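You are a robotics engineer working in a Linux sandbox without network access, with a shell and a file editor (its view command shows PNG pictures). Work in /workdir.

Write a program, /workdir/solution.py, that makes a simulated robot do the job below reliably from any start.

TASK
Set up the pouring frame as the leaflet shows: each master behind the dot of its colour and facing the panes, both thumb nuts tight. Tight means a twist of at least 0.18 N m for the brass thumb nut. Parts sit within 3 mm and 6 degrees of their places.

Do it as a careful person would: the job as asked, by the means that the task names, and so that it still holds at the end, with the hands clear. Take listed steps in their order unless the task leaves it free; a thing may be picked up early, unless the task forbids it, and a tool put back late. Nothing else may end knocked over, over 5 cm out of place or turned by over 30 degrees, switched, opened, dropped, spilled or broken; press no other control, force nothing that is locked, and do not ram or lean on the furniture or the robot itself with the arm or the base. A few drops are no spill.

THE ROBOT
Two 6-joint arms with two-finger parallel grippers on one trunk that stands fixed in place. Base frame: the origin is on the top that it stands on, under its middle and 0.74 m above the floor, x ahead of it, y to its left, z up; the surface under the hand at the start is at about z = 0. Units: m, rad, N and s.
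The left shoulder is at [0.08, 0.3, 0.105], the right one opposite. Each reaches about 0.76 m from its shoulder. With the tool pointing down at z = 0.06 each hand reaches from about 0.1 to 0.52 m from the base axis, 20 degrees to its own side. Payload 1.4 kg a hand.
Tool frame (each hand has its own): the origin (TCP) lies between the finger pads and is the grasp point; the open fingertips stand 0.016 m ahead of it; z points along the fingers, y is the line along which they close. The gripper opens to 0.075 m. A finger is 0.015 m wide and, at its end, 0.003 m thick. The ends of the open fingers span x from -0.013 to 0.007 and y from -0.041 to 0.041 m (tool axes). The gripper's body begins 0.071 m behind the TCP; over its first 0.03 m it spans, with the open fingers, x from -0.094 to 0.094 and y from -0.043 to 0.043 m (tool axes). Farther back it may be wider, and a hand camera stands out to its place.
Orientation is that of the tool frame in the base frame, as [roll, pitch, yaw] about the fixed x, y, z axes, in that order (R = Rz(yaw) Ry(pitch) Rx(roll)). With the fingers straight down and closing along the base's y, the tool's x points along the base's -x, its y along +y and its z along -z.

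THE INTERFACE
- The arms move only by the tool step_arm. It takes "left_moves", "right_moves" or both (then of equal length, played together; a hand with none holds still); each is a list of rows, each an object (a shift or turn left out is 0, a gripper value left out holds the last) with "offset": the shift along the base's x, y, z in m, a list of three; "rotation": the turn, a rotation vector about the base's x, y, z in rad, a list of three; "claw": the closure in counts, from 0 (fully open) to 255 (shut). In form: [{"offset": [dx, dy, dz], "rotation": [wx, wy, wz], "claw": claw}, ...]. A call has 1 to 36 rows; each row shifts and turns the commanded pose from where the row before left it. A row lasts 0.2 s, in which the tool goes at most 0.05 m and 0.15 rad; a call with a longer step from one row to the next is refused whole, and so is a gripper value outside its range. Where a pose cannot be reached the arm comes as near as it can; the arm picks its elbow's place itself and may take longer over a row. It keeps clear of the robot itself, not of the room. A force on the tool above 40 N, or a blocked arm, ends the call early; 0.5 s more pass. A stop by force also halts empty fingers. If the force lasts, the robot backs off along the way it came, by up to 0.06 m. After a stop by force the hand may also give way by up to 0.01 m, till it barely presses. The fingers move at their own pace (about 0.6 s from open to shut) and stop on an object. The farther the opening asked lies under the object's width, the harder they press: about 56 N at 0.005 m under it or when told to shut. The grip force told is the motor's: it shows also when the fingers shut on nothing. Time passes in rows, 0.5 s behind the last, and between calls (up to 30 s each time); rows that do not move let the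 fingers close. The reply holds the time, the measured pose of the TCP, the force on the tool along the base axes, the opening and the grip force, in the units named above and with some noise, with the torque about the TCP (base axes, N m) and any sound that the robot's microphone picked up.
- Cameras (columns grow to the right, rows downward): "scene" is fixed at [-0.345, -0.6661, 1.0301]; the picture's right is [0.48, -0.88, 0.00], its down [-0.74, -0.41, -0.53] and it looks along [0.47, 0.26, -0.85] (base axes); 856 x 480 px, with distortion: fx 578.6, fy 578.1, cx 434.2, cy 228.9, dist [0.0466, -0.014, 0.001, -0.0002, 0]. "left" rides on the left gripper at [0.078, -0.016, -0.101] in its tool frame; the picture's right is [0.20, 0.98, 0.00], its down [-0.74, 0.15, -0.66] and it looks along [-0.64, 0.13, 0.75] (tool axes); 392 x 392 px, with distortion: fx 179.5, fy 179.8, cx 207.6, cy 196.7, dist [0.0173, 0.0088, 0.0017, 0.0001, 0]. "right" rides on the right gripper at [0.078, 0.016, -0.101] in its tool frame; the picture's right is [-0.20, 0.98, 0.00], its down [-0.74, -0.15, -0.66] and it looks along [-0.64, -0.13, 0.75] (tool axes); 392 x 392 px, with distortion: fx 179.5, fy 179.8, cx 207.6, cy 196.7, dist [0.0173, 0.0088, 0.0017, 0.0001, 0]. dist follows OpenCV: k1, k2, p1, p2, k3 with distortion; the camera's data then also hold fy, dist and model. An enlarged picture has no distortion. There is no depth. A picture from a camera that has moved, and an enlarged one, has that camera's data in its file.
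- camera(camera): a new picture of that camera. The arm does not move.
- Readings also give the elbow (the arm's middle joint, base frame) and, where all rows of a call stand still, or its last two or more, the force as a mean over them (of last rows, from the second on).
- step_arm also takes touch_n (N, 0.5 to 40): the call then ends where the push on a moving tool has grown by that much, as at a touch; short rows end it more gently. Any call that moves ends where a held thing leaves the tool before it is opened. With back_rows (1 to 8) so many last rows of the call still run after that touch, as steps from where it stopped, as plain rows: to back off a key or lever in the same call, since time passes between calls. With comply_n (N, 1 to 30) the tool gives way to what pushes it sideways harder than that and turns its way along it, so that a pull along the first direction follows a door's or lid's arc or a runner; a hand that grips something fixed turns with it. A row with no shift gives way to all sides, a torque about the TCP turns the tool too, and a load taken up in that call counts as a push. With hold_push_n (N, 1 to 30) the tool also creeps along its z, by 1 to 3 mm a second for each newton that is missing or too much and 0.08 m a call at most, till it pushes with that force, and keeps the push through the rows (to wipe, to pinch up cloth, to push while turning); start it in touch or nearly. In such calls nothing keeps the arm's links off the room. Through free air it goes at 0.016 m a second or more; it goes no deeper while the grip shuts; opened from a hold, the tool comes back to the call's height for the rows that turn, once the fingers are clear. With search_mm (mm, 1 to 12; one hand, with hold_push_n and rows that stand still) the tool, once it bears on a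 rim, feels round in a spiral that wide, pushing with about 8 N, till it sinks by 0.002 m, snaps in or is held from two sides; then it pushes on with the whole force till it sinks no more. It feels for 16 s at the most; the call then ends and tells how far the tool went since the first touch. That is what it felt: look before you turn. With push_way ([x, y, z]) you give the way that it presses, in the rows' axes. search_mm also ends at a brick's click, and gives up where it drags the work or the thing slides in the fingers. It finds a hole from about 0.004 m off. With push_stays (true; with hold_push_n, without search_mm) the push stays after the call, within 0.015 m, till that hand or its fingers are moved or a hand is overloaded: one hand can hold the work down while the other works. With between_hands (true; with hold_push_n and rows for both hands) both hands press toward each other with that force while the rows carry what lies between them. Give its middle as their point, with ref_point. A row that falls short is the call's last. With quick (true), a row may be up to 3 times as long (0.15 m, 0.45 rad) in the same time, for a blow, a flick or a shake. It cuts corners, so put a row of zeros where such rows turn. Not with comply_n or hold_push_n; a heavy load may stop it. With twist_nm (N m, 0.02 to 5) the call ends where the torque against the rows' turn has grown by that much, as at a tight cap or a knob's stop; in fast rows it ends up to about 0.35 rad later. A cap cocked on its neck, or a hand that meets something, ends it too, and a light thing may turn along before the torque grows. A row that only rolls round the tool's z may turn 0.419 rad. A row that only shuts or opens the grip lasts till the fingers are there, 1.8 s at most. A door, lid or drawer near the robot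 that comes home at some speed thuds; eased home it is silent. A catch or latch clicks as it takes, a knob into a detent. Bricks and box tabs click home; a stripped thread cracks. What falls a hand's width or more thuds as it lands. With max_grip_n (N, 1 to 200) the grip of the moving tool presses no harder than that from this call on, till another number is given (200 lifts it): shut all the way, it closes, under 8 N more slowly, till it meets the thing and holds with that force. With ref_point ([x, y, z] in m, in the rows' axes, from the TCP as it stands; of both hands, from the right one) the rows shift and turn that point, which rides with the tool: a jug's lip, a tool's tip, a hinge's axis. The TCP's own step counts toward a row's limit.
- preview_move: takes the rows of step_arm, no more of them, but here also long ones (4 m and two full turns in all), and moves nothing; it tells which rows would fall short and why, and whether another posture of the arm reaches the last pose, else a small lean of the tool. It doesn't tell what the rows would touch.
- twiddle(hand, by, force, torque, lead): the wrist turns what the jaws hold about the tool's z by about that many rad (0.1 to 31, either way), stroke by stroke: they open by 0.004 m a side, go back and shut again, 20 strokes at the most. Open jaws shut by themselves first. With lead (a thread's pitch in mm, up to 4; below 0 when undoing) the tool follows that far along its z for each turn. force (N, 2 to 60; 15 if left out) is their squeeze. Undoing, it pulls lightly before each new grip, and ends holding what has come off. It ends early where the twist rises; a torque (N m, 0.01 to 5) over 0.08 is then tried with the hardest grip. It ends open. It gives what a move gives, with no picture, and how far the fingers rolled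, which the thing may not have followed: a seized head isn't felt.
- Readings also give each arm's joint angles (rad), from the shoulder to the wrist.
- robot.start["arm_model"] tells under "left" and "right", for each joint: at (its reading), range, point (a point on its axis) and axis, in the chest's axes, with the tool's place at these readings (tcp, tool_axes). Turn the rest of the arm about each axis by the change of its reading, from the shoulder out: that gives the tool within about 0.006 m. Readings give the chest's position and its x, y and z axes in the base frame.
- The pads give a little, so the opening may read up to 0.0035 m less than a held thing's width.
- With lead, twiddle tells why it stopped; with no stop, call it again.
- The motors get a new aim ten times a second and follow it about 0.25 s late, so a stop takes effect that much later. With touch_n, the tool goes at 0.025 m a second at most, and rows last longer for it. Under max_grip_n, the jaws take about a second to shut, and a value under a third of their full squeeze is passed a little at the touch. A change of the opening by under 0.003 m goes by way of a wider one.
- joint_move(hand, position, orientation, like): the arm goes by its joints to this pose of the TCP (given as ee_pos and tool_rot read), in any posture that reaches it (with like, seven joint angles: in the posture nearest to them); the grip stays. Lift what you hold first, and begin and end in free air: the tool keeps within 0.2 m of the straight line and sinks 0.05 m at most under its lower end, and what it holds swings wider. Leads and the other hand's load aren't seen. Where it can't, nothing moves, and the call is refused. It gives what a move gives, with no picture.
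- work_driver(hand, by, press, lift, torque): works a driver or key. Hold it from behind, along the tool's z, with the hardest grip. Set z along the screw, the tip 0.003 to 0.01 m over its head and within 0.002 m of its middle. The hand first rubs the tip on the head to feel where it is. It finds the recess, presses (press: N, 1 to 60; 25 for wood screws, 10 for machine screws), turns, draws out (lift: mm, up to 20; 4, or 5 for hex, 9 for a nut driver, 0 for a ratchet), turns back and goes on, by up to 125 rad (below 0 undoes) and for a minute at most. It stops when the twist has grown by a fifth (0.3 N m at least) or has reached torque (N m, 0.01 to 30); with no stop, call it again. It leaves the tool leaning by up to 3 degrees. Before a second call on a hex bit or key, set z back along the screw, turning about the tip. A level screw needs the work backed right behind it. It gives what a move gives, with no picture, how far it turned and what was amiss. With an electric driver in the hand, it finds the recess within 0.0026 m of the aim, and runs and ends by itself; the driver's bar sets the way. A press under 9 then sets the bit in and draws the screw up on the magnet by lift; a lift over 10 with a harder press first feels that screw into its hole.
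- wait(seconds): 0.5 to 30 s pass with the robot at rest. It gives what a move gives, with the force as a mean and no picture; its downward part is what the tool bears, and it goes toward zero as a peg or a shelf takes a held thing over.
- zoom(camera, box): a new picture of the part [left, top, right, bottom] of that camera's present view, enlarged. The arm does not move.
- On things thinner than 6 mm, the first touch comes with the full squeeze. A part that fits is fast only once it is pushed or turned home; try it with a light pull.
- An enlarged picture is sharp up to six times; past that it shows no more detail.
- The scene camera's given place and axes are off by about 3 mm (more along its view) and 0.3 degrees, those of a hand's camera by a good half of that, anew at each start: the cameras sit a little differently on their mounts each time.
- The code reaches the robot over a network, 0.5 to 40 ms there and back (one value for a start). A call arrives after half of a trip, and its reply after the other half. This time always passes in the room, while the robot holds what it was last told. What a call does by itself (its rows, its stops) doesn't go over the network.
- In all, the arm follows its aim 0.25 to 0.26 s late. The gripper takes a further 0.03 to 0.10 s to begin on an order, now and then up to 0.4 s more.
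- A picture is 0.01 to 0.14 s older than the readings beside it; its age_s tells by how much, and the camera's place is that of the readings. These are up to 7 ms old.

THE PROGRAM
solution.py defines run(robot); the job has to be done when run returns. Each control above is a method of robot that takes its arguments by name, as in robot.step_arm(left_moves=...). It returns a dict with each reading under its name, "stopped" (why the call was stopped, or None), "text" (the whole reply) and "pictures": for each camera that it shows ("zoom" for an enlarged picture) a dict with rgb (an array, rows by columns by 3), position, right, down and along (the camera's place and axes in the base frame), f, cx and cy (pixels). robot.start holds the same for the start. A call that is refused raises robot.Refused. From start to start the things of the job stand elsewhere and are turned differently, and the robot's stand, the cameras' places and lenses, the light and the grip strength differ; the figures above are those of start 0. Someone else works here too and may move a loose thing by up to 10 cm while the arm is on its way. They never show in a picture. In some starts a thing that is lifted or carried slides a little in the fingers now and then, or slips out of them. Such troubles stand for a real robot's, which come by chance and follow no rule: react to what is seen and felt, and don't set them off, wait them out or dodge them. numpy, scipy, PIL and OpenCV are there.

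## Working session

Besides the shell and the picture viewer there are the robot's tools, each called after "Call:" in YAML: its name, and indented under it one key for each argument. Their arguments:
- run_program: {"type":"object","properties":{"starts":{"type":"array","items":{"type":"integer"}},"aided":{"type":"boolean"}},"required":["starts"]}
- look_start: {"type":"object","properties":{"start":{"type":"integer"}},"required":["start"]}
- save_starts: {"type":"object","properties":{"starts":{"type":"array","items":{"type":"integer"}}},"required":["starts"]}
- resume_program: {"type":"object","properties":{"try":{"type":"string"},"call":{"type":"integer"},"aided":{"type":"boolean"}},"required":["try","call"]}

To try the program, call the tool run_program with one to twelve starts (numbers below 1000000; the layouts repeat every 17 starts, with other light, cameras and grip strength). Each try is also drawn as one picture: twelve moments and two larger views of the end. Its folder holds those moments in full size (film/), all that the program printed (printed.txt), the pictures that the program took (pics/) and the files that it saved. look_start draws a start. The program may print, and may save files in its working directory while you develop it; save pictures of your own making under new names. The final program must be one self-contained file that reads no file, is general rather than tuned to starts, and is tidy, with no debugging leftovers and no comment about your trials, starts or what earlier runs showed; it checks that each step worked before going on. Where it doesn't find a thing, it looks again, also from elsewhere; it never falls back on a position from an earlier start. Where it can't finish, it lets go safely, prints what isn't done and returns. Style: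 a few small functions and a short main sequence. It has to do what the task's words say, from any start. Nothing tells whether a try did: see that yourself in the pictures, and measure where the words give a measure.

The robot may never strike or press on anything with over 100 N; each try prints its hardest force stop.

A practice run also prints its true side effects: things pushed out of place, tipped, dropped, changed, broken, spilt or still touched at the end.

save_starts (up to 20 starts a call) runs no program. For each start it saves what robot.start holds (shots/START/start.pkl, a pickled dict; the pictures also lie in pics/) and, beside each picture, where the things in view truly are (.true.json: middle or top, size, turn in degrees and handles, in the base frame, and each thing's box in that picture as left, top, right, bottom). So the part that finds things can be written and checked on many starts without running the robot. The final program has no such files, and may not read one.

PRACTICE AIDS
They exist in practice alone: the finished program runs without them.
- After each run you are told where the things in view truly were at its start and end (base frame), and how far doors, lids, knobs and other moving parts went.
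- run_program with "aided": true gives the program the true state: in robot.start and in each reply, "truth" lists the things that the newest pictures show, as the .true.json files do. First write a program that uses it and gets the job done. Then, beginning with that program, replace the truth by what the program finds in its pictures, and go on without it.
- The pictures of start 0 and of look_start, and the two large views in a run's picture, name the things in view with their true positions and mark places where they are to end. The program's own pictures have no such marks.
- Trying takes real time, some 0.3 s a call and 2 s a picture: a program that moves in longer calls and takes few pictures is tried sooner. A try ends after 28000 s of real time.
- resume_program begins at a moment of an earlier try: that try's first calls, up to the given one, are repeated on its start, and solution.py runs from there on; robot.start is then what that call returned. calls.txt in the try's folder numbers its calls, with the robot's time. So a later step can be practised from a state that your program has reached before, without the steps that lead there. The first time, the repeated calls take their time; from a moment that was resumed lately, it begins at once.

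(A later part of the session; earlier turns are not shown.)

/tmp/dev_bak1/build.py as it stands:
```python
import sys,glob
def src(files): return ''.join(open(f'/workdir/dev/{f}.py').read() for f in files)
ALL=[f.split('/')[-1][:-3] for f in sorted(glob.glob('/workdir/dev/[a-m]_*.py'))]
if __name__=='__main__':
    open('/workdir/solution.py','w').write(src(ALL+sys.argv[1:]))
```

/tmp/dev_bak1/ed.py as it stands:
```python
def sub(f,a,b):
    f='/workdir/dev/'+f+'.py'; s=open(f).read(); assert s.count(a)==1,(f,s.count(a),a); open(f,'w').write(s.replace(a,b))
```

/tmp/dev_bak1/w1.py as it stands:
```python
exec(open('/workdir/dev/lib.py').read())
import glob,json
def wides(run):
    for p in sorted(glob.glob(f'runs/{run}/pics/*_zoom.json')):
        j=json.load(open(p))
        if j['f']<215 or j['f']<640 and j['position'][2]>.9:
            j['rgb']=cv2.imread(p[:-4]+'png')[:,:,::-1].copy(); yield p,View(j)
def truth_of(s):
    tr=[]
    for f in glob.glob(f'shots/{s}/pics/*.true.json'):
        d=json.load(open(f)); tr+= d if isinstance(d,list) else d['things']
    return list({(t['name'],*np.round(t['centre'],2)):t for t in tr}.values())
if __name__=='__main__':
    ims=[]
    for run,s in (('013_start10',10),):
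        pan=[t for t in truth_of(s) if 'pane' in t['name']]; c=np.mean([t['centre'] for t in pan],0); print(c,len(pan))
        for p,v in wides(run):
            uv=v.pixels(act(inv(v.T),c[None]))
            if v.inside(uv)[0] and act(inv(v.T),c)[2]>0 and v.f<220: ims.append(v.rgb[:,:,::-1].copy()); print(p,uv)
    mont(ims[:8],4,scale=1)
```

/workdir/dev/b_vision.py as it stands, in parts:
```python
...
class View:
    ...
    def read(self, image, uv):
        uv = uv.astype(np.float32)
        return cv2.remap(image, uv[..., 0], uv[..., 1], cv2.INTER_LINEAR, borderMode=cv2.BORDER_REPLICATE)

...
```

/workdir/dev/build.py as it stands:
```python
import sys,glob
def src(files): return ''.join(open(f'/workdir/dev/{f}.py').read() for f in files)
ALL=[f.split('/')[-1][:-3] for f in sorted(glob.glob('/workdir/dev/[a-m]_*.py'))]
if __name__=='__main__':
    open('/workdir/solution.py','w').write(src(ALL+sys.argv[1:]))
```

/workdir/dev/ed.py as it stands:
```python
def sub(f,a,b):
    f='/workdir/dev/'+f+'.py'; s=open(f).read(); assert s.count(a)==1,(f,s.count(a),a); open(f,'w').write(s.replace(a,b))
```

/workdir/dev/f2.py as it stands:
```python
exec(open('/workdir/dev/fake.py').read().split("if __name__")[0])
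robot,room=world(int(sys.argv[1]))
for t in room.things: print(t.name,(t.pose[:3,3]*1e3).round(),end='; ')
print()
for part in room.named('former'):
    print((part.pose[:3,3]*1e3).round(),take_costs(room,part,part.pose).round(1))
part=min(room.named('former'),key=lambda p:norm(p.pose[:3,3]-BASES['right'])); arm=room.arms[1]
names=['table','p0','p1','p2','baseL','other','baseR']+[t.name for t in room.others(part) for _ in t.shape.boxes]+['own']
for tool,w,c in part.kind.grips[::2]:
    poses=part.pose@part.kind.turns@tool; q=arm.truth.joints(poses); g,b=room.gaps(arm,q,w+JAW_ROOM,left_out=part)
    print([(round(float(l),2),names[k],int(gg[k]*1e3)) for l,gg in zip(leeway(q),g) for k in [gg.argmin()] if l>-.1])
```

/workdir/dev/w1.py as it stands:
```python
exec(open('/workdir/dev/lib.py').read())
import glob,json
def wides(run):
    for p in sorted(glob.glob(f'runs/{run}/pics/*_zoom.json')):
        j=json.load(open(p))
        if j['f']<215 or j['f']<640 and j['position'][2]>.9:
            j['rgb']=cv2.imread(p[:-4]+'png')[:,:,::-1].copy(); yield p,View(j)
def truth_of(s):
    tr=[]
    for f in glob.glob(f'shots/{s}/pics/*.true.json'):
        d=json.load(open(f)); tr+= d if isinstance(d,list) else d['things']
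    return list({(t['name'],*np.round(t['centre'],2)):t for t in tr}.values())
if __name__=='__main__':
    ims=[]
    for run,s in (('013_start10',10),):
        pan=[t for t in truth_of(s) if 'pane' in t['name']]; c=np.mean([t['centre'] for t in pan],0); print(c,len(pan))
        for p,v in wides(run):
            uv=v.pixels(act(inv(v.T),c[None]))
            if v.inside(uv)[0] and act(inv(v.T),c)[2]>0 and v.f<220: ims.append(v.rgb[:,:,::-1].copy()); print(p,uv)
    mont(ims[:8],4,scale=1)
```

```bash
cd /workdir && sed -i "s/part=min(room.named('former'),key=lambda p:norm(p.pose\[:3,3\]-BASES\['right'\]))/part=max(room.named('former'),key=lambda p:norm(p.pose[:3,3]-BASES['right']))/" dev/f2.py && python3 dev/f2.py 0 | tail -5; python3 - <<'E'
exec(open('/workdir/dev/w1.py').read().split("if __name__")[0])
for s in range(17):
    tr=truth_of(s)
    print(s,[(t['name'][-6:],*(np.array(t['centre'][:2])*1e3).round().astype(int).tolist()) for t in tr if any(k in t['name'] for k in ('former','thumb nut','plate','pouring frame'))])
E
```

```text
[(0.13, 'pane', -8), (0.33, 'pane', -7), (0.41, 'pane', -8), (0.42, 'pane', -6), (0.35, 'pane', -2), (0.17, 'pane', -3)]
[]
[]
[(-0.05, 'pane', -6), (-0.07, 'pane', 2)]
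[(-0.0, 'pane', -8), (-0.04, 'pane', 2)]
0 [(' frame', 260, -265), ('former', 51, -441), ('former', 106, -666), ('former', 422, -740), ('former', 48, -511), (' plate', 378, -325), ('mb nut', 216, -706)]
1 [(' frame', 319, 85), ('former', 418, 68), ('former', 352, -430), ('former', 491, -131), ('former', 123, -191), (' plate', 416, 37), ('mb nut', 278, -398)]
2 [(' frame', 339, 187), ('former', 109, 24), ('former', 259, 34), ('former', 314, 30), ('former', 78, -93), (' plate', 460, 182), ('mb nut', 386, -250), ('mb nut', 200, -166)]
3 [(' frame', 331, 64), ('former', 323, -410), ('former', 408, -428), ('former', 119, -136), ('former', 531, -251), (' plate', 432, 38), ('mb nut', 238, -367)]
4 [(' frame', 346, 177), ('former', 519, -187), ('former', 130, -90), ('former', 240, 110), ('former', 165, 92), (' plate', 468, 189), ('mb nut', 131, -157)]
5 [(' frame', 290, 46), ('former', 334, -313), ('former', 174, 54), ('former', 489, -321), ('former', 445, 14), (' plate', 470, 238), ('mb nut', 155, -213), ('mb nut', 323, -390)]
6 [(' frame', 312, 89), ('former', 140, -232), ('former', 395, 52), ('former', 207, -63), ('former', 120, -137), (' plate', 447, 70), ('mb nut', 269, -330)]
7 [(' frame', 322, 76), ('former', 494, 1), ('former', 254, 110), ('former', 320, -383), ('former', 540, -267), (' plate', 427, 64), ('mb nut', 278, -323)]
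8 [(' frame', 322, 177), ('former', 122, -54), ('former', 398, 66), ('former', 242, 134), ('former', 244, 38), (' plate', 447, 170), ('mb nut', 282, -282)]
9 [(' frame', 354, -17), ('former', 271, -129), ('former', 454, -124), ('former', 383, -523), ('former', 211, -70), (' plate', 470, 38), ('mb nut', 196, -462)]
10 [(' frame', 360, 189), ('former', 463, 89), ('former', 508, -160), ('former', 240, -230), ('former', 552, -251), (' plate', 477, 271), ('mb nut', 138, -225)]
11 [(' frame', 346, 172), ('former', 492, -81), ('former', 254, 218), ('former', 264, 137), ('former', 189, -26), (' plate', 455, 197), ('mb nut', 268, -215), ('mb nut', 331, -257)]
12 [(' frame', 360, 134), ('former', 499, 138), ('former', 262, 109), ('former', 284, 6), ('former', 203, -73), (' plate', 447, 120), ('mb nut', 139, -192)]
13 [(' frame', 302, -229), ('former', 183, -348), ('former', 265, -670), ('former', 192, -151), ('former', 230, -723), (' plate', 450, -232), ('mb nut', 184, -652)]
14 [(' frame', 330, 171), ('former', 507, -139), ('former', 61, -164), ('former', 497, 13), ('former', 448, -297), (' plate', 473, 205)]
15 [(' frame', 357, -26), ('former', 472, -75), ('former', 122, -196), ('former', 194, -220), ('former', 455, -127), (' plate', 163, -5), ('mb nut', 160, -411)]
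16 [(' frame', 307, 158), ('former', 347, -208), ('former', 218, 275), ('former', 294, -141), (' plate', 417, 154), ('mb nut', 344, -125), ('mb nut', 211, -179)]
```

```bash
cd /workdir && (python3 dev/fake.py 015_start2 3 7 10 > /tmp/a.txt 2>&1 &  python3 dev/fake.py 13 14 15 16 > /tmp/b.txt 2>&1; wait); cat /tmp/a.txt /tmp/b.txt
```

```text
015_start2 fo:L0 fo:L14 fo:L14 fo:L29 si:L29 go:L7 co:R29 te:L22 di:L15 di:L15 di:L7 pa:R29 pa:L29! pl:L15 nu:L15 nu:R22 L7x12 L0x13 49s
3 fo:R7 fo:R15 fo:L14 fo:R14 [back 60] [back 57] si:R29 go:R15 co:R15 te:R7 di:L15 di:L15 di:L7 pa:R22 pa:R15 pl:L15 nu:R15 nu:R29 L7x13 R7x13 57s
7 fo:R7 fo:L14 fo:R29 fo:R14 [back 64] [back 62] si:R29 go:L15 co:R15 te:R7 di:L15 di:L7 di:L7 pa:R22 pa:R22 pl:L15 nu:R15 RELAY nu:R0 nu:L15 R7x13 L0x13 80s
10 fo:L14 fo:L29 fo:R29 fo:R29 si:L7 [frame 2 @0/139] go:L7 co:L0 te:L29 di:L15 di:L7 di:L0 pa:L15 pa:R29 pl:L7 nu:R22 RELAY nu:R29 nu:L15 L7x13 L7x12 63s
Traceback (most recent call last):
  File "/workdir/dev/fake.py", line 71, in <module>
    else: robot,room=world(int(s))
                     ~~~~~^^^^^^^^
  File "/workdir/dev/fake.py", line 56, in world
    B=room.named(b)[0]; B.put(flat(*np.mean([p.pose[:2,3] for p in ps],0),yaw_of(ps[0].pose))@shift(x))
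                                             ^^^^^^
  File "<string>", line 636, in pose
ValueError: matmul: Input operand 1 does not have enough dimensions (has 0, gufunc core with signature (n?,k),(k,m?)->(n?,m?) requires 1)
```

```bash
cd /workdir && python3 dev/build.py z_util y_aid && python3 -c "import ast;ast.parse(open('solution.py').read())"
```

```text
(no output)
```

Call:
run_program:
  starts: [19,20,24,27,30,31,32,33]
  aided: true

```text
start 19: the program ran to its end; ended at 2422 s after 1343 calls; force stops 0; side effects: none; picture: runs/016_start19/film.png
truly, at the start (base frame, m): pouring frame middle [0.339, 0.187, 0.056], turned -90.0 degrees; brass sprue former middle [0.109, 0.024, 0.011], turned -154.0 degrees; silver signet master middle [0.316, -0.117, 0.026], turned -90.0 degrees; brass sprue former middle [0.259, 0.034, 0.011], turned 39.0 degrees; gold band master middle [0.316, -0.029, 0.025], turned -90.0 degrees; brass sprue former middle [0.314, 0.03, 0.011], turned 122.0 degrees; copper stone master middle [0.316, -0.161, 0.029], turned -90.0 degrees; brass sprue former middle [0.078, -0.093, 0.011], turned -65.0 degrees; teal heart master middle [0.316, -0.073, 0.025], turned -90.0 degrees; aluminium divider middle [0.3, 0.391, 0.044], turned 4.0 degrees; aluminium divider middle [0.355, 0.395, 0.044], turned 4.0 degrees; aluminium divider middle [0.41, 0.399, 0.044], turned 4.0 degrees; clear pane middle [0.404, -0.101, 0.04], turned -72.0 degrees; clear pane middle [0.444, -0.088, 0.04], turned -72.0 degrees; blue top plate middle [0.46, 0.182, 0.005], turned -90.0 degrees; brass thumb nut middle [0.386, -0.25, 0.008], turned -51.0 degrees
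truly, at the end (base frame, m): pouring frame middle [0.339, 0.187, 0.056], turned -90.0 degrees; brass sprue former middle [0.339, 0.162, 0.02], turned -123.0 degrees; silver signet master middle [0.339, 0.262, 0.043], turned 90.0 degrees; gold band master middle [0.34, 0.212, 0.042], turned -92.0 degrees; brass sprue former middle [0.339, 0.112, 0.02], turned 0.0 degrees; copper stone master middle [0.337, 0.161, 0.046], turned -90.0 degrees; teal heart master middle [0.338, 0.112, 0.042], turned -90.0 degrees; aluminium divider middle [0.339, 0.137, 0.046], turned -90.0 degrees; aluminium divider middle [0.339, 0.187, 0.046], turned -90.0 degrees; aluminium divider middle [0.339, 0.237, 0.046], turned -90.0 degrees; clear pane middle [0.325, 0.187, 0.051], turned -90.0 degrees; clear pane middle [0.353, 0.187, 0.051], turned -90.0 degrees; blue top plate middle [0.338, 0.187, 0.091], turned -90.0 degrees; brass thumb nut middle [0.339, 0.078, 0.104], turned -27.0 degrees; brass thumb nut middle [0.339, 0.296, 0.104], turned -18.0 degrees; valve parts board middle [0.262, -0.469, 0.01], turned -90.0 degrees
Trying again, as there is no room for the hand at the former.
Trying again, as there is no room for the hand at the teal.
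Trying again, as the pane board is not where it was seen.
Trying again, as the pane board is not where it was seen.
The pouring frame is set up.

start 20: the program ran to its end; ended at 204 s after 61 calls; force stops 0; side effects: none; picture: runs/016_start20/film.png
truly, at the start (base frame, m): pouring frame middle [0.331, 0.064, 0.056], turned -95.0 degrees; brass sprue former middle [0.323, -0.41, 0.011], turned 168.0 degrees; silver signet master middle [0.317, -0.232, 0.026], turned -90.0 degrees; brass sprue former middle [0.408, -0.428, 0.011], turned 30.0 degrees; gold band master middle [0.317, -0.144, 0.025], turned -90.0 degrees; brass sprue former middle [0.119, -0.136, 0.011], turned -43.0 degrees; copper stone master middle [0.317, -0.276, 0.029], turned -90.0 degrees; brass sprue former middle [0.531, -0.251, 0.011], turned 89.0 degrees; teal heart master middle [0.317, -0.188, 0.025], turned -90.0 degrees; aluminium divider middle [0.254, 0.296, 0.044], turned -18.0 degrees; aluminium divider middle [0.306, 0.279, 0.044], turned -18.0 degrees; aluminium divider middle [0.358, 0.262, 0.044], turned -18.0 degrees; clear pane middle [0.397, -0.213, 0.04], turned -87.0 degrees; clear pane middle [0.439, -0.21, 0.04], turned -87.0 degrees; blue top plate middle [0.432, 0.038, 0.005], turned -88.0 degrees; brass thumb nut middle [0.238, -0.367, 0.008], turned 64.0 degrees
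truly, at the end (base frame, m): pouring frame middle [0.331, 0.064, 0.056], turned -95.0 degrees; brass sprue former middle [0.323, -0.41, 0.011], turned 168.0 degrees; silver signet master middle [0.317, -0.232, 0.026], turned -90.0 degrees; brass sprue former middle [0.408, -0.428, 0.011], turned 30.0 degrees; gold band master middle [0.317, -0.144, 0.025], turned -90.0 degrees; brass sprue former middle [0.119, -0.136, 0.011], turned -43.0 degrees; copper stone master middle [0.317, -0.276, 0.029], turned -90.0 degrees; brass sprue former middle [0.531, -0.251, 0.011], turned 89.0 degrees; teal heart master middle [0.317, -0.188, 0.025], turned -90.0 degrees; aluminium divider middle [0.254, 0.296, 0.044], turned -18.0 degrees; aluminium divider middle [0.306, 0.279, 0.044], turned -18.0 degrees; aluminium divider middle [0.358, 0.262, 0.044], turned -18.0 degrees; clear pane middle [0.397, -0.213, 0.04], turned -87.0 degrees; clear pane middle [0.439, -0.21, 0.04], turned -87.0 degrees; blue top plate middle [0.432, 0.038, 0.005], turned -88.0 degrees; brass thumb nut middle [0.238, -0.367, 0.008], turned 64.0 degrees
Not done: finding the parts and the steps after it, as no clear way for the right arm.
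The hands are not clear, as no clear way for the right arm.

start 24: the program ran to its end; ended at 834 s after 578 calls; force stops 0; side effects: none; picture: runs/016_start24/film.png
truly, at the start (base frame, m): pouring frame middle [0.322, 0.076, 0.056], turned -90.0 degrees; brass sprue former middle [0.494, 0.001, 0.011], turned -124.0 degrees; silver signet master middle [0.219, -0.197, 0.026], turned -97.0 degrees; brass sprue former middle [0.254, 0.11, 0.011], turned 16.0 degrees; gold band master middle [0.229, -0.11, 0.025], turned -97.0 degrees; brass sprue former middle [0.32, -0.383, 0.011], turned 94.0 degrees; copper stone master middle [0.213, -0.241, 0.029], turned -97.0 degrees; brass sprue former middle [0.54, -0.267, 0.011], turned 72.0 degrees; teal heart master middle [0.224, -0.154, 0.025], turned -97.0 degrees; aluminium divider middle [0.25, 0.308, 0.044], turned -6.0 degrees; aluminium divider middle [0.304, 0.303, 0.044], turned -6.0 degrees; aluminium divider middle [0.359, 0.297, 0.044], turned -6.0 degrees; clear pane middle [0.394, -0.189, 0.04], turned -98.0 degrees; clear pane middle [0.436, -0.196, 0.04], turned -98.0 degrees; blue top plate middle [0.427, 0.064, 0.005], turned -84.0 degrees; brass thumb nut middle [0.278, -0.323, 0.008], turned -16.0 degrees
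truly, at the end (base frame, m): pouring frame middle [0.322, 0.076, 0.056], turned -90.0 degrees; brass sprue former middle [0.322, 0.001, 0.02], turned -125.0 degrees; silver signet master middle [0.323, 0.152, 0.043], turned -90.0 degrees; brass sprue former middle [0.323, 0.151, 0.02], turned 75.0 degrees; gold band master middle [0.322, 0.101, 0.042], turned -91.0 degrees; brass sprue former middle [0.322, 0.052, 0.02], turned 137.0 degrees; copper stone master middle [0.322, 0.052, 0.046], turned -90.0 degrees; brass sprue former middle [0.322, 0.101, 0.02], turned -20.0 degrees; teal heart master middle [0.321, 0.001, 0.042], turned -90.0 degrees; aluminium divider middle [0.25, 0.308, 0.044], turned -6.0 degrees; aluminium divider middle [0.304, 0.303, 0.044], turned -6.0 degrees; aluminium divider middle [0.359, 0.297, 0.044], turned -6.0 degrees; clear pane middle [0.394, -0.189, 0.04], turned -98.0 degrees; clear pane middle [0.436, -0.196, 0.04], turned -98.0 degrees; blue top plate middle [0.427, 0.064, 0.005], turned -84.0 degrees; brass thumb nut middle [0.278, -0.323, 0.008], turned -16.0 degrees
Trying again, as the fingers missed the divider.
Trying again, as the fingers missed the divider.
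Trying again, as the divider board is not where it was seen.
Trying again, as the fingers missed the divider.
Trying again, as the fingers missed the divider.
Not done: the three dividers and the steps after it, as the fingers missed the divider.

start 27: the program ran to its end; ended at 1371 s after 771 calls; force stops 0; side effects: nh leaflet was pushed out of place; picture: runs/016_start27/film.png
truly, at the start (base frame, m): pouring frame middle [0.36, 0.189, 0.056], turned -90.0 degrees; brass sprue former middle [0.463, 0.089, 0.011], turned 168.0 degrees; silver signet master middle [0.191, -0.078, 0.026], turned -71.0 degrees; brass sprue former middle [0.508, -0.16, 0.011], turned -169.0 degrees; gold band master middle [0.163, 0.005, 0.025], turned -71.0 degrees; brass sprue former middle [0.24, -0.23, 0.011], turned -56.0 degrees; copper stone master middle [0.206, -0.12, 0.029], turned -71.0 degrees; brass sprue former middle [0.552, -0.251, 0.011], turned -162.0 degrees; teal heart master middle [0.177, -0.037, 0.025], turned -71.0 degrees; aluminium divider middle [0.203, 0.408, 0.044], turned -15.0 degrees; aluminium divider middle [0.256, 0.394, 0.044], turned -15.0 degrees; aluminium divider middle [0.309, 0.379, 0.044], turned -15.0 degrees; clear pane middle [0.382, -0.088, 0.04], turned -86.0 degrees; clear pane middle [0.424, -0.085, 0.04], turned -86.0 degrees; blue top plate middle [0.477, 0.271, 0.005], turned 82.0 degrees; brass thumb nut middle [0.138, -0.225, 0.008], turned -57.0 degrees
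truly, at the end (base frame, m): pouring frame middle [0.36, 0.189, 0.056], turned -90.0 degrees; brass sprue former middle [0.36, 0.264, 0.02], turned -12.0 degrees; silver signet master middle [0.191, -0.078, 0.026], turned -71.0 degrees; brass sprue former middle [0.472, -0.069, 0.008], turned -157.0 degrees; gold band master middle [0.163, 0.005, 0.025], turned -71.0 degrees; brass sprue former middle [0.36, 0.214, 0.02], turned 67.0 degrees; copper stone master middle [0.206, -0.12, 0.029], turned -71.0 degrees; brass sprue former middle [0.36, 0.164, 0.02], turned -130.0 degrees; teal heart master middle [0.177, -0.037, 0.025], turned -71.0 degrees; aluminium divider middle [0.203, 0.408, 0.044], turned -15.0 degrees; aluminium divider middle [0.256, 0.394, 0.044], turned -15.0 degrees; aluminium divider middle [0.309, 0.379, 0.044], turned -15.0 degrees; clear pane middle [0.382, -0.088, 0.04], turned -86.0 degrees; clear pane middle [0.424, -0.085, 0.04], turned -86.0 degrees; blue top plate middle [0.477, 0.271, 0.005], turned 82.0 degrees; brass thumb nut middle [0.138, -0.225, 0.008], turned -57.0 degrees
Trying again, as the fingers missed the former.
Trying again, as the former is not where it was seen.
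Trying again, as the former is not where it was seen.
Trying again, as the former is not where it was seen.
Trying again, as the former is not where it was seen.
Trying again, as the former is not where it was seen.
Trying again, as no hand can bring the former to its place.
Not done: the four formers and the steps after it, as no hand can bring the former to its place.

start 30: the program ran to its end; ended at 1467 s after 695 calls; force stops 0; side effects: none; picture: runs/016_start30/film.png
truly, at the start (base frame, m): pouring frame middle [0.302, -0.229, 0.056], turned -100.0 degrees; brass sprue former middle [0.183, -0.348, 0.011], turned -62.0 degrees; silver signet master middle [0.215, -0.53, 0.026], turned -100.0 degrees; brass sprue former middle [0.265, -0.67, 0.011], turned -136.0 degrees; gold band master middle [0.23, -0.443, 0.025], turned -100.0 degrees; brass sprue former middle [0.192, -0.151, 0.011], turned -21.0 degrees; copper stone master middle [0.207, -0.573, 0.029], turned -100.0 degrees; brass sprue former middle [0.23, -0.723, 0.011], turned -153.0 degrees; teal heart master middle [0.222, -0.486, 0.025], turned -100.0 degrees; aluminium divider middle [0.272, -0.051, 0.044], turned 2.0 degrees; aluminium divider middle [0.327, -0.049, 0.044], turned 2.0 degrees; aluminium divider middle [0.382, -0.046, 0.044], turned 2.0 degrees; clear pane middle [0.409, -0.54, 0.04], turned -93.0 degrees; clear pane middle [0.451, -0.542, 0.04], turned -93.0 degrees; blue top plate middle [0.45, -0.232, 0.005], turned -87.0 degrees; brass thumb nut middle [0.184, -0.652, 0.008], turned -60.0 degrees
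truly, at the end (base frame, m): pouring frame middle [0.302, -0.229, 0.056], turned -100.0 degrees; brass sprue former middle [0.29, -0.302, 0.02], turned -58.0 degrees; silver signet master middle [0.315, -0.167, 0.027], turned 145.0 degrees; brass sprue former middle [0.306, -0.204, 0.02], turned -177.0 degrees; gold band master middle [0.23, -0.443, 0.025], turned -100.0 degrees; brass sprue former middle [0.298, -0.253, 0.02], turned -91.0 degrees; copper stone master middle [0.207, -0.573, 0.029], turned -100.0 degrees; brass sprue former middle [0.315, -0.155, 0.02], turned -59.0 degrees; teal heart master middle [0.222, -0.486, 0.025], turned -100.0 degrees; aluminium divider middle [0.272, -0.051, 0.044], turned 2.0 degrees; aluminium divider middle [0.327, -0.049, 0.044], turned 2.0 degrees; aluminium divider middle [0.382, -0.046, 0.044], turned 2.0 degrees; clear pane middle [0.409, -0.54, 0.04], turned -93.0 degrees; clear pane middle [0.451, -0.542, 0.04], turned -93.0 degrees; blue top plate middle [0.45, -0.232, 0.005], turned -87.0 degrees; brass thumb nut middle [0.184, -0.652, 0.008], turned -60.0 degrees
Trying again, as the silver is not where it was put.
Trying again, as a silver is not found.
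Trying again, as a silver is not found.
Trying again, as a silver is not found.
Trying again, as a silver is not found.
Not done: the silver master and the steps after it, as a silver is not found.

start 31: the program ran to its end; ended at 582 s after 241 calls; force stops 0; side effects: none; picture: runs/016_start31/film.png
truly, at the start (base frame, m): pouring frame middle [0.33, 0.171, 0.056], turned -92.0 degrees; brass sprue former middle [0.507, -0.139, 0.011], turned -141.0 degrees; silver signet master middle [0.3, -0.096, 0.026], turned -93.0 degrees; brass sprue former middle [0.061, -0.164, 0.011], turned -115.0 degrees; gold band master middle [0.305, -0.009, 0.025], turned -93.0 degrees; brass sprue former middle [0.497, 0.013, 0.011], turned -115.0 degrees; copper stone master middle [0.298, -0.14, 0.029], turned -93.0 degrees; brass sprue former middle [0.448, -0.297, 0.011], turned 174.0 degrees; teal heart master middle [0.303, -0.052, 0.025], turned -93.0 degrees; aluminium divider middle [0.197, 0.398, 0.044], turned -21.0 degrees; aluminium divider middle [0.249, 0.378, 0.044], turned -21.0 degrees; aluminium divider middle [0.3, 0.359, 0.044], turned -21.0 degrees; clear pane middle [0.385, -0.091, 0.04], turned -95.0 degrees; clear pane middle [0.427, -0.095, 0.04], turned -95.0 degrees; blue top plate middle [0.473, 0.205, 0.005], turned -91.0 degrees; brass thumb nut middle [0.241, -0.265, 0.008], turned 68.0 degrees
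truly, at the end (base frame, m): pouring frame middle [0.33, 0.171, 0.056], turned -92.0 degrees; brass sprue former middle [0.507, -0.139, 0.011], turned -141.0 degrees; brass sprue former middle [0.061, -0.164, 0.011], turned -115.0 degrees; brass sprue former middle [0.497, 0.013, 0.011], turned -115.0 degrees; brass sprue former middle [0.448, -0.297, 0.011], turned 174.0 degrees; aluminium divider middle [0.197, 0.398, 0.044], turned -21.0 degrees; aluminium divider middle [0.249, 0.378, 0.044], turned -21.0 degrees; aluminium divider middle [0.3, 0.359, 0.044], turned -21.0 degrees; clear pane middle [0.385, -0.091, 0.04], turned -95.0 degrees; clear pane middle [0.427, -0.095, 0.04], turned -95.0 degrees; blue top plate middle [0.473, 0.205, 0.005], turned -91.0 degrees; valve parts board middle [0.262, -0.469, 0.01], turned -90.0 degrees; wax runner middle [0.279, 0.504, 0.009], turned -70.0 degrees; divider board middle [0.249, 0.378, 0.008], turned -111.0 degrees; wax runner middle [0.279, 0.605, 0.009], turned -90.0 degrees; knurled gland nut middle [0.338, -0.469, 0.042], turned -90.0 degrees
Not done: finding the parts and the steps after it, as the pane board is not found.

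start 32: the program ran to its end; ended at 1284 s after 866 calls; force stops 0; side effects: none; picture: runs/016_start32/film.png
truly, at the start (base frame, m): pouring frame middle [0.357, -0.026, 0.056], turned -87.0 degrees; brass sprue former middle [0.472, -0.075, 0.011], turned -34.0 degrees; silver signet master middle [0.317, -0.298, 0.026], turned -92.0 degrees; brass sprue former middle [0.122, -0.196, 0.011], turned -25.0 degrees; gold band master middle [0.32, -0.21, 0.025], turned -92.0 degrees; brass sprue former middle [0.194, -0.22, 0.011], turned 87.0 degrees; copper stone master middle [0.316, -0.342, 0.029], turned -92.0 degrees; brass sprue former middle [0.455, -0.127, 0.011], turned 121.0 degrees; teal heart master middle [0.319, -0.254, 0.025], turned -92.0 degrees; aluminium divider middle [0.354, 0.171, 0.044], turned 7.0 degrees; aluminium divider middle [0.409, 0.178, 0.044], turned 7.0 degrees; aluminium divider middle [0.463, 0.185, 0.044], turned 7.0 degrees; clear pane middle [0.4, -0.325, 0.04], turned -94.0 degrees; clear pane middle [0.442, -0.328, 0.04], turned -94.0 degrees; blue top plate middle [0.163, -0.005, 0.005], turned 69.0 degrees; brass thumb nut middle [0.296, -0.417, 0.008], turned -99.0 degrees
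truly, at the end (base frame, m): pouring frame middle [0.357, -0.026, 0.056], turned -87.0 degrees; silver signet master middle [0.353, 0.047, 0.043], turned -86.0 degrees; aluminium divider middle [0.355, 0.023, 0.046], turned 93.0 degrees; aluminium divider middle [0.357, -0.026, 0.046], turned 93.0 degrees; aluminium divider middle [0.359, -0.076, 0.046], turned 93.0 degrees; clear pane middle [0.372, -0.026, 0.051], turned 93.0 degrees; clear pane middle [0.342, -0.027, 0.051], turned -87.0 degrees; blue top plate middle [0.203, -0.034, 0.005], turned 66.0 degrees; brass thumb nut middle [0.16, -0.411, 0.008], turned -57.0 degrees; brass thumb nut middle [0.296, -0.417, 0.008], turned -99.0 degrees; brass strainer middle [0.19, -0.645, 0.024], turned -90.0 degrees; divider board middle [0.409, 0.177, 0.008], turned -83.0 degrees; master board middle [0.294, -0.275, 0.007], turned -92.0 degrees; valve spring middle [0.19, -0.693, 0.026], turned -90.0 degrees; valve plunger middle [0.238, -0.645, 0.035], turned -90.0 degrees; red seal bush middle [0.238, -0.693, 0.024], turned -90.0 degrees
Trying again, as the divider does not go in.
Trying again, as the plate slipped out of the fingers.
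Not done: the top plate and the steps after it, as the plate slipped out of the fingers.
The hands are not clear, as the plate slipped out of the fingers.

start 33: the program ran to its end; ended at 814 s after 367 calls; force stops 0; side effects: none; picture: runs/016_start33/film.png
truly, at the start (base frame, m): pouring frame middle [0.307, 0.158, 0.056], turned -97.0 degrees; brass sprue former middle [0.347, -0.208, 0.011], turned -111.0 degrees; silver signet master middle [0.187, -0.017, 0.026], turned -96.0 degrees; brass sprue former middle [0.218, 0.275, 0.011], turned 160.0 degrees; gold band master middle [0.196, 0.07, 0.025], turned -96.0 degrees; brass sprue former middle [0.294, -0.141, 0.011], turned -108.0 degrees; copper stone master middle [0.182, -0.061, 0.029], turned -96.0 degrees; brass sprue former middle [0.14, -0.304, 0.011], turned 144.0 degrees; teal heart master middle [0.192, 0.026, 0.025], turned -96.0 degrees; aluminium divider middle [0.204, 0.409, 0.044], turned -9.0 degrees; aluminium divider middle [0.258, 0.4, 0.044], turned -9.0 degrees; aluminium divider middle [0.313, 0.391, 0.044], turned -9.0 degrees; clear pane middle [0.433, -0.108, 0.04], turned -79.0 degrees; clear pane middle [0.475, -0.099, 0.04], turned -79.0 degrees; blue top plate middle [0.417, 0.154, 0.005], turned -94.0 degrees; brass thumb nut middle [0.344, -0.125, 0.008], turned -58.0 degrees
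truly, at the end (base frame, m): pouring frame middle [0.307, 0.158, 0.056], turned -97.0 degrees; brass sprue former middle [0.304, 0.133, 0.02], turned -85.0 degrees; silver signet master middle [0.187, -0.017, 0.026], turned -96.0 degrees; brass sprue former middle [0.31, 0.183, 0.02], turned -144.0 degrees; gold band master middle [0.196, 0.07, 0.025], turned -96.0 degrees; brass sprue former middle [0.317, 0.232, 0.02], turned -38.0 degrees; copper stone master middle [0.182, -0.061, 0.029], turned -96.0 degrees; brass sprue former middle [0.14, -0.304, 0.011], turned 144.0 degrees; teal heart master middle [0.192, 0.026, 0.025], turned -96.0 degrees; aluminium divider middle [0.204, 0.409, 0.044], turned -9.0 degrees; aluminium divider middle [0.258, 0.4, 0.044], turned -9.0 degrees; aluminium divider middle [0.313, 0.391, 0.044], turned -9.0 degrees; clear pane middle [0.433, -0.108, 0.04], turned -79.0 degrees; clear pane middle [0.475, -0.099, 0.04], turned -79.0 degrees; blue top plate middle [0.417, 0.154, 0.005], turned -94.0 degrees; brass thumb nut middle [0.344, -0.125, 0.008], turned -58.0 degrees
Trying again, as no hand can bring the former to its place.
Trying again, as no hand can bring the former to its place.
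Trying again, as no hand can bring the former to its place.
Trying again, as no hand can bring the former to its place.
Trying again, as no hand can bring the former to its place.
Not done: the four formers and the steps after it, as no hand can bring the former to its place.
```

```bash
cd /workdir
for s in 19 20 24 27 30 31 32 33; do echo "--- $s"; grep -c . runs/016_start$s/log.txt; grep "TROUBLE\|STOP\|NOTE" runs/016_start$s/log.txt | cut -c1-200 | uniq -c | head -14; done; tail -22 runs/016_start20/log.txt | cut -c1-150
```

```text
--- 19
1905
      1   NOTE {'left hand out of reach, approached as far as the arm can': 'row 4 (row 4: joint 4 at its end (1 is at the shoulder); short by 0.012 m and 0.0 rad)', "left joints allow a turn about the tool's
      1   NOTE {"left joints allow a turn about the tool's z of": [2.094, -2.094]}
      1   NOTE {"left joints allow a turn about the tool's z of": [2.094, -2.269]}
      1   NOTE {'right hand out of reach, approached as far as the arm can': 'row 3 (row 3: joint 4 at its end (1 is at the shoulder); short by 0.016 m and 0.0 rad)', "right joints allow a turn about the tool
      1   NOTE {"right joints allow a turn about the tool's z of": [2.094, -2.094]}
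      1   NOTE {"right joints allow a turn about the tool's z of": [2.269, -2.094]}
      1   NOTE {"right joints allow a turn about the tool's z of": [3.316, -0.873]}
      1   NOTE {"right joints allow a turn about the tool's z of": [4.014, -0.175]}
      1   NOTE {"right joints allow a turn about the tool's z of": [1.396, -2.967]}
      1   NOTE {"right joints allow a turn about the tool's z of": [0.175, -4.189]}
      1   NOTE {"right joints allow a turn about the tool's z of": [3.316, -0.873]}
      1   NOTE {"right joints allow a turn about the tool's z of": [4.014, -0.175]}
      1   NOTE {"right joints allow a turn about the tool's z of": [4.189, -0.175]}
      1   NOTE {"right joints allow a turn about the tool's z of": [1.396, -2.793]}
--- 20
65
      1   NOTE {'left hand out of reach, approached as far as the arm can': 'row 3 (row 3: joint 4 at its end (1 is at the shoulder); short by 0.017 m and 0.0 rad)', "left joints allow a turn about the tool's
      1   NOTE {"left joints allow a turn about the tool's z of": [2.094, -2.094]}
      1   NOTE {"left joints allow a turn about the tool's z of": [2.094, -2.269]}
      1   NOTE {'right hand out of reach, approached as far as the arm can': 'row 2 (row 2: joint 4 at its end (1 is at the shoulder); short by 0.005 m and 0.0 rad)', "right joints allow a turn about the tool
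      1   NOTE {"right joints allow a turn about the tool's z of": [2.094, -2.094]}
      1   NOTE {"right joints allow a turn about the tool's z of": [2.269, -2.094]}
      1   NOTE {"right joints allow a turn about the tool's z of": [0.524, -3.665]}
      1   NOTE {"right joints allow a turn about the tool's z of": [0.175, -4.189]}
      1   NOTE {"right joints allow a turn about the tool's z of": [3.316, -0.873]}
      1   NOTE {"right joints allow a turn about the tool's z of": [4.014, -0.175]}
      1   NOTE {"right joints allow a turn about the tool's z of": [4.189, -0.175]}
      1   NOTE {"right joints allow a turn about the tool's z of": [1.571, -2.793]}
      1   NOTE {"right joints allow a turn about the tool's z of": [0.524, -3.665]}
      1   NOTE {"right joints allow a turn about the tool's z of": [3.665, -0.698]}
--- 24
836
      1   NOTE {'left hand out of reach, approached as far as the arm can': 'row 3 (row 3: joint 4 at its end (1 is at the shoulder); short by 0.005 m and 0.0 rad)', "left joints allow a turn about the tool's
      1   NOTE {"left joints allow a turn about the tool's z of": [2.094, -2.094]}
      1   NOTE {"left joints allow a turn about the tool's z of": [2.269, -2.094]}
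      1   NOTE {'right hand out of reach, approached as far as the arm can': 'row 3 (row 3: joint 4 at its end (1 is at the shoulder); short by 0.015 m and 0.0 rad)', "right joints allow a turn about the tool
      1   NOTE {"right joints allow a turn about the tool's z of": [2.094, -2.094]}
      1   NOTE {"right joints allow a turn about the tool's z of": [2.269, -2.094]}
      2   NOTE {"right joints allow a turn about the tool's z of": [0.524, -3.665]}
      1   NOTE {"right joints allow a turn about the tool's z of": [3.491, -0.873]}
      1   NOTE {"right joints allow a turn about the tool's z of": [4.014, -0.175]}
      1   NOTE {"right joints allow a turn about the tool's z of": [3.316, -0.873]}
      1   NOTE {"right joints allow a turn about the tool's z of": [0.873, -3.316]}
      1   NOTE {"right joints allow a turn about the tool's z of": [0.175, -4.014]}
      1   NOTE {"right joints allow a turn about the tool's z of": [3.491, -0.873]}
      1   NOTE {"right joints allow a turn about the tool's z of": [3.84, -0.349]}
--- 27
1162
      1   NOTE {'left hand out of reach, approached as far as the arm can': 'row 3 (row 3: joint 4 at its end (1 is at the shoulder); short by 0.005 m and 0.0 rad)', "left joints allow a turn about the tool's
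      1   NOTE {"left joints allow a turn about the tool's z of": [2.094, -2.094]}
      1   NOTE {"left joints allow a turn about the tool's z of": [2.269, -2.094]}
      1   NOTE {'right hand out of reach, approached as far as the arm can': 'row 3 (row 3: joint 4 at its end (1 is at the shoulder); short by 0.016 m and 0.0 rad)', "right joints allow a turn about the tool
      1   NOTE {"right joints allow a turn about the tool's z of": [2.094, -2.094]}
      1   NOTE {"right joints allow a turn about the tool's z of": [2.269, -2.094]}
      2   NOTE {"right joints allow a turn about the tool's z of": [0.524, -3.665]}
      1   NOTE {"right joints allow a turn about the tool's z of": [3.142, -1.222]}
      1   NOTE {"right joints allow a turn about the tool's z of": [3.84, -0.524]}
      1   NOTE {"right joints allow a turn about the tool's z of": [1.047, -3.316]}
      1   NOTE {"right joints allow a turn about the tool's z of": [0.175, -4.014]}
      1   NOTE {"right joints allow a turn about the tool's z of": [3.316, -0.698]}
      1   NOTE {"right joints allow a turn about the tool's z of": [3.84, -0.175]}
      1   NOTE {"right joints allow a turn about the tool's z of": [3.316, -0.873]}
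--- 30
731
      1   NOTE {'left hand out of reach, approached as far as the arm can': 'row 4 (row 4: joint 4 at its end (1 is at the shoulder); short by 0.012 m and 0.0 rad)', "left joints allow a turn about the tool's
      1   NOTE {"left joints allow a turn about the tool's z of": [2.094, -2.094]}
      1   NOTE {"left joints allow a turn about the tool's z of": [2.269, -2.269]}
      1   NOTE {'right hand out of reach, approached as far as the arm can': 'row 3 (row 3: joint 4 at its end (1 is at the shoulder); short by 0.013 m and 0.0 rad)', "right joints allow a turn about the tool
      1   NOTE {"right joints allow a turn about the tool's z of": [2.094, -2.094]}
      1   NOTE {"right joints allow a turn about the tool's z of": [2.094, -2.269]}
      1   NOTE {"right joints allow a turn about the tool's z of": [0.524, -3.84]}
      1   NOTE {"right joints allow a turn about the tool's z of": [2.967, -1.396]}
      1   NOTE {"right joints allow a turn about the tool's z of": [4.014, -0.175]}
      1   NOTE {"right joints allow a turn about the tool's z of": [4.189, -0.698]}
      1   NOTE {"right joints allow a turn about the tool's z of": [0.524, -3.84]}
      1   NOTE {"right joints allow a turn about the tool's z of": [2.793, -1.396]}
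      1   NOTE {"right joints allow a turn about the tool's z of": [2.094, -2.094]}
      1   NOTE {"right joints allow a turn about the tool's z of": [2.269, -2.269]}
--- 31
233
      1   NOTE {'left hand out of reach, approached as far as the arm can': 'row 4 (row 4: joint 4 at its end (1 is at the shoulder); short by 0.012 m and 0.0 rad)', "left joints allow a turn about the tool's
      1   NOTE {"left joints allow a turn about the tool's z of": [2.094, -2.094]}
      1   NOTE {"left joints allow a turn about the tool's z of": [2.269, -2.094]}
      1   NOTE {'right hand out of reach, approached as far as the arm can': 'row 3 (row 3: joint 4 at its end (1 is at the shoulder); short by 0.014 m and 0.0 rad)', "right joints allow a turn about the tool
      1   NOTE {"right joints allow a turn about the tool's z of": [2.094, -2.094]}
      1   NOTE {"right joints allow a turn about the tool's z of": [2.269, -2.269]}
      1   NOTE {"right joints allow a turn about the tool's z of": [0.524, -3.665]}
      1   NOTE {"right joints allow a turn about the tool's z of": [0.175, -4.189]}
      1   NOTE {"right joints allow a turn about the tool's z of": [3.316, -0.873]}
      1   NOTE {"right joints allow a turn about the tool's z of": [4.014, -0.175]}
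      1   NOTE {"right joints allow a turn about the tool's z of": [4.189, -0.175]}
      1   NOTE {"right joints allow a turn about the tool's z of": [1.396, -2.793]}
      1   NOTE {"right joints allow a turn about the tool's z of": [0.524, -3.665]}
      1   NOTE {"right joints allow a turn about the tool's z of": [3.665, -0.698]}
--- 32
1272
      1   NOTE {'left hand out of reach, approached as far as the arm can': 'row 4 (row 4: joint 4 at its end (1 is at the shoulder); short by 0.012 m and 0.0 rad)', "left joints allow a turn about the tool's
      1   NOTE {"left joints allow a turn about the tool's z of": [2.094, -2.094]}
      1   NOTE {"left joints allow a turn about the tool's z of": [2.269, -2.094]}
      1   NOTE {'right hand out of reach, approached as far as the arm can': 'row 3 (row 3: joint 4 at its end (1 is at the shoulder); short by 0.015 m and 0.0 rad)', "right joints allow a turn about the tool
      1   NOTE {"right joints allow a turn about the tool's z of": [2.094, -2.094]}
      1   NOTE {"right joints allow a turn about the tool's z of": [2.094, -2.269]}
      1   NOTE {"right joints allow a turn about the tool's z of": [3.316, -1.047]}
      1   NOTE {"right joints allow a turn about the tool's z of": [4.014, -0.175]}
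      1   NOTE {"right joints allow a turn about the tool's z of": [1.745, -2.618]}
      1   NOTE {"right joints allow a turn about the tool's z of": [0.175, -4.014]}
      1   NOTE {"right joints allow a turn about the tool's z of": [0.524, -3.665]}
      1   NOTE {"right joints allow a turn about the tool's z of": [0.349, -4.014]}
      1   NOTE {"right joints allow a turn about the tool's z of": [3.491, -0.873]}
      1   NOTE {"right joints allow a turn about the tool's z of": [4.014, -0.175]}
--- 33
533
      1   NOTE {'left hand out of reach, approached as far as the arm can': 'row 4 (row 4: joint 4 at its end (1 is at the shoulder); short by 0.009 m and 0.0 rad)', "left joints allow a turn about the tool's
      1   NOTE {"left joints allow a turn about the tool's z of": [2.094, -2.094]}
      1   NOTE {"left joints allow a turn about the tool's z of": [2.094, -2.269]}
      1   NOTE {'right hand out of reach, approached as far as the arm can': 'row 2 (row 2: joint 4 at its end (1 is at the shoulder); short by 0.005 m and 0.0 rad)', "right joints allow a turn about the tool
      1   NOTE {"right joints allow a turn about the tool's z of": [2.094, -2.094]}
      1   NOTE {"right joints allow a turn about the tool's z of": [2.269, -2.094]}
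      1   NOTE {"right joints allow a turn about the tool's z of": [3.316, -0.873]}
      1   NOTE {"right joints allow a turn about the tool's z of": [4.014, -0.175]}
      1   NOTE {"right joints allow a turn about the tool's z of": [1.396, -2.967]}
      1   NOTE {"right joints allow a turn about the tool's z of": [0.175, -4.189]}
      1   NOTE {"right joints allow a turn about the tool's z of": [3.316, -0.873]}
      1   NOTE {"right joints allow a turn about the tool's z of": [4.014, -0.175]}
      1   NOTE {"right joints allow a turn about the tool's z of": [4.189, -0.175]}
      1   NOTE {"right joints allow a turn about the tool's z of": [1.396, -2.793]}
   #21 right FRAME met 0.95 [-4.64 -0.93 -2.64  6.25 -4.11 -9.13] sd [0.18 0.21 0.48]
   #22 right FRAME met 0.82 [ 4.67  0.92 -2.65 -6.25  4.12 -9.12] sd [0.19 0.23 0.51]
   #23 right FRAME met 0.62 [-2.63  0.14 -2.18  2.25 -5.28 -4.73] sd [0.33 0.34 0.94]
   #24 right FRAME met 0.55 [ 3.64  0.92 -2.39 -3.04  5.8  -6.31] sd [0.35 0.33 0.97]
   #25 right FRAME met 0.94 [ -4.29  -1.14   4.71  15.07 -12.71  -8.66] sd [0.18 0.2  0.47]
  NOTE {"right joints allow a turn about the tool's z of": [2.618, -1.571]}
  NOTE {"right joints allow a turn about the tool's z of": [3.84, -0.524]}
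   #26 right FRAME met 0.91 [-0.32 -0.13  0.17  1.45  0.42  0.1 ] sd [0.16 0.18 0.4 ]
  NOTE {"right joints allow a turn about the tool's z of": [1.047, -3.142]}
  NOTE {"right joints allow a turn about the tool's z of": [0.175, -4.014]}
   #27 right FRAME met 0.90 [-0.22  0.35 -0.25 -1.99  0.57 -5.85] sd [0.19 0.29 0.5 ]
  NOTE {"right joints allow a turn about the tool's z of": [1.92, -2.269]}
  NOTE {"right joints allow a turn about the tool's z of": [3.316, -0.873]}
   #28 right FRAME met 0.93 [-0.14  0.28  0.35 -1.33  0.26 -0.39] sd [0.1  0.1  0.27]
  NOTE {"right joints allow a turn about the tool's z of": [3.84, -0.349]}
  NOTE {"right joints allow a turn about the tool's z of": [3.84, -0.349]}
   #29 right FRAME met 0.92 [ 0.04 -0.21  0.17 -0.18  0.1  -0.47] sd [0.09 0.14 0.24]
!! TROUBLE no clear way for the right arm in move t 200.8
  NOTE {"left joints allow a turn about the tool's z of": [2.269, -2.094]}
  NOTE {"right joints allow a turn about the tool's z of": [4.014, -0.349]}
!! TROUBLE no clear way for the right arm in move t 204.3
END 204.3
```

```bash
cd /workdir && python3 - <<'E'
import sys; sys.path.insert(0,'dev')
from ed import sub
sub('y_aid',"and k not in ('text',","and 'joints allow' not in k and k not in ('text',")
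E
for s in 19 20 24 27 30 31 32 33; do grep -v 'NOTE {"[a-z]* joints allow[^}]*\]}$' runs/016_start$s/log.txt > /tmp/l$s.txt; grep 'NOTE {"[a-z]* joints allow' runs/016_start$s/log.txt | sed 's/"[a-z]* joints allow[^]]*\]//' | grep -v "NOTE {}" | head -3;  echo "--- $s"; grep -n "TROUBLE\|STOP\|NOTE" /tmp/l$s.txt | tail -n +3 | cut -c1-170 | head -12; done
```

```text
  NOTE {, 'stopped in row 10 (left hand)': 'the torque grew by the amount asked; the commanded pose is now the measured one'}
  NOTE {, 'stopped in row 4 (left hand)': 'the torque grew by the amount asked; the commanded pose is now the measured one'}
  NOTE {, 'stopped in row 8 (left hand)': 'the torque grew by the amount asked; the commanded pose is now the measured one'}
--- 19
169:!! TROUBLE there is no room for the hand at the former in put_in t 581.1
350:!! TROUBLE there is no room for the hand at the teal in put_in t 920.7
532:!! TROUBLE the pane board is not where it was seen in pick t 1257.5
559:!! TROUBLE the pane board is not where it was seen in pick t 1449.0
779:  STOP stopped in row 10 (left hand): the torque grew by the amount asked; the commanded pose is now the measured one
780:  NOTE {"left joints allow a turn about the tool's z of": [3.665, -0.698], 'stopped in row 10 (left hand)': 'the torque grew by the amount asked; the commanded pose i
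787:  STOP stopped in row 4 (left hand): the torque grew by the amount asked; the commanded pose is now the measured one
788:  NOTE {"left joints allow a turn about the tool's z of": [4.189, 0.0], 'stopped in row 4 (left hand)': 'the torque grew by the amount asked; the commanded pose is no
898:  STOP stopped in row 8 (left hand): the torque grew by the amount asked; the commanded pose is now the measured one
899:  NOTE {"left joints allow a turn about the tool's z of": [2.793, -1.396], 'stopped in row 8 (left hand)': 'the torque grew by the amount asked; the commanded pose is
906:  STOP stopped in row 8 (left hand): the torque grew by the amount asked; the commanded pose is now the measured one
907:  NOTE {"left joints allow a turn about the tool's z of": [3.316, -0.873], 'stopped in row 8 (left hand)': 'the torque grew by the amount asked; the commanded pose is
--- 20
34:!! TROUBLE no clear way for the right arm in move t 200.8
35:!! TROUBLE no clear way for the right arm in move t 204.3
--- 24
337:!! TROUBLE the fingers missed the divider in pick t 714.1
355:!! TROUBLE the fingers missed the divider in pick t 732.9
367:!! TROUBLE the divider board is not where it was seen in pick t 737.1
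396:!! TROUBLE the fingers missed the divider in pick t 794.9
414:!! TROUBLE the fingers missed the divider in pick t 811.0
432:!! TROUBLE the fingers missed the divider in pick t 826.8
--- 27
145:!! TROUBLE the fingers missed the former in pick t 406.7
193:!! TROUBLE the former is not where it was seen in pick t 528.2
350:!! TROUBLE the former is not where it was seen in pick t 784.9
475:!! TROUBLE the former is not where it was seen in pick t 910.4
594:!! TROUBLE the former is not where it was seen in pick t 1034.7
725:!! TROUBLE the former is not where it was seen in pick t 1198.9
843:!! TROUBLE no hand can bring the former to its place in fit_one t 1332.4
853:!! TROUBLE no hand can bring the former to its place in fit_one t 1348.3
--- 30
294:!! TROUBLE the silver is not where it was put in confirm t 643.2
304:!! TROUBLE a silver is not found in fit_one t 802.3
314:!! TROUBLE a silver is not found in fit_one t 966.5
324:!! TROUBLE a silver is not found in fit_one t 1131.5
334:!! TROUBLE a silver is not found in fit_one t 1296.9
344:!! TROUBLE a silver is not found in fit_one t 1461.9
--- 31
158:!! TROUBLE the pane board is not found in survey t 567.6
  NOTE {, 'stopped in row 9 (left hand)': 'the held thing left the tool; the commanded pose is now the measured one'}
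--- 32
459:!! TROUBLE the divider does not go in in put_in t 954.7
631:  STOP stopped in row 9 (left hand): the held thing left the tool; the commanded pose is now the measured one
632:  NOTE {"left joints allow a turn about the tool's z of": [1.396, -2.793], 'stopped in row 9 (left hand)': 'the held thing left the tool; the commanded pose is now th
633:!! TROUBLE the plate slipped out of the fingers in move t 1282.1
634:!! TROUBLE the plate slipped out of the fingers in empty_hands t 1282.8
635:!! TROUBLE the plate slipped out of the fingers in empty_hands t 1283.6
--- 33
303:!! TROUBLE no hand can bring the former to its place in fit_one t 717.5
313:!! TROUBLE no hand can bring the former to its place in fit_one t 731.1
323:!! TROUBLE no hand can bring the former to its place in fit_one t 745.8
333:!! TROUBLE no hand can bring the former to its place in fit_one t 760.1
343:!! TROUBLE no hand can bring the former to its place in fit_one t 774.8
353:!! TROUBLE no hand can bring the former to its place in fit_one t 789.7
```

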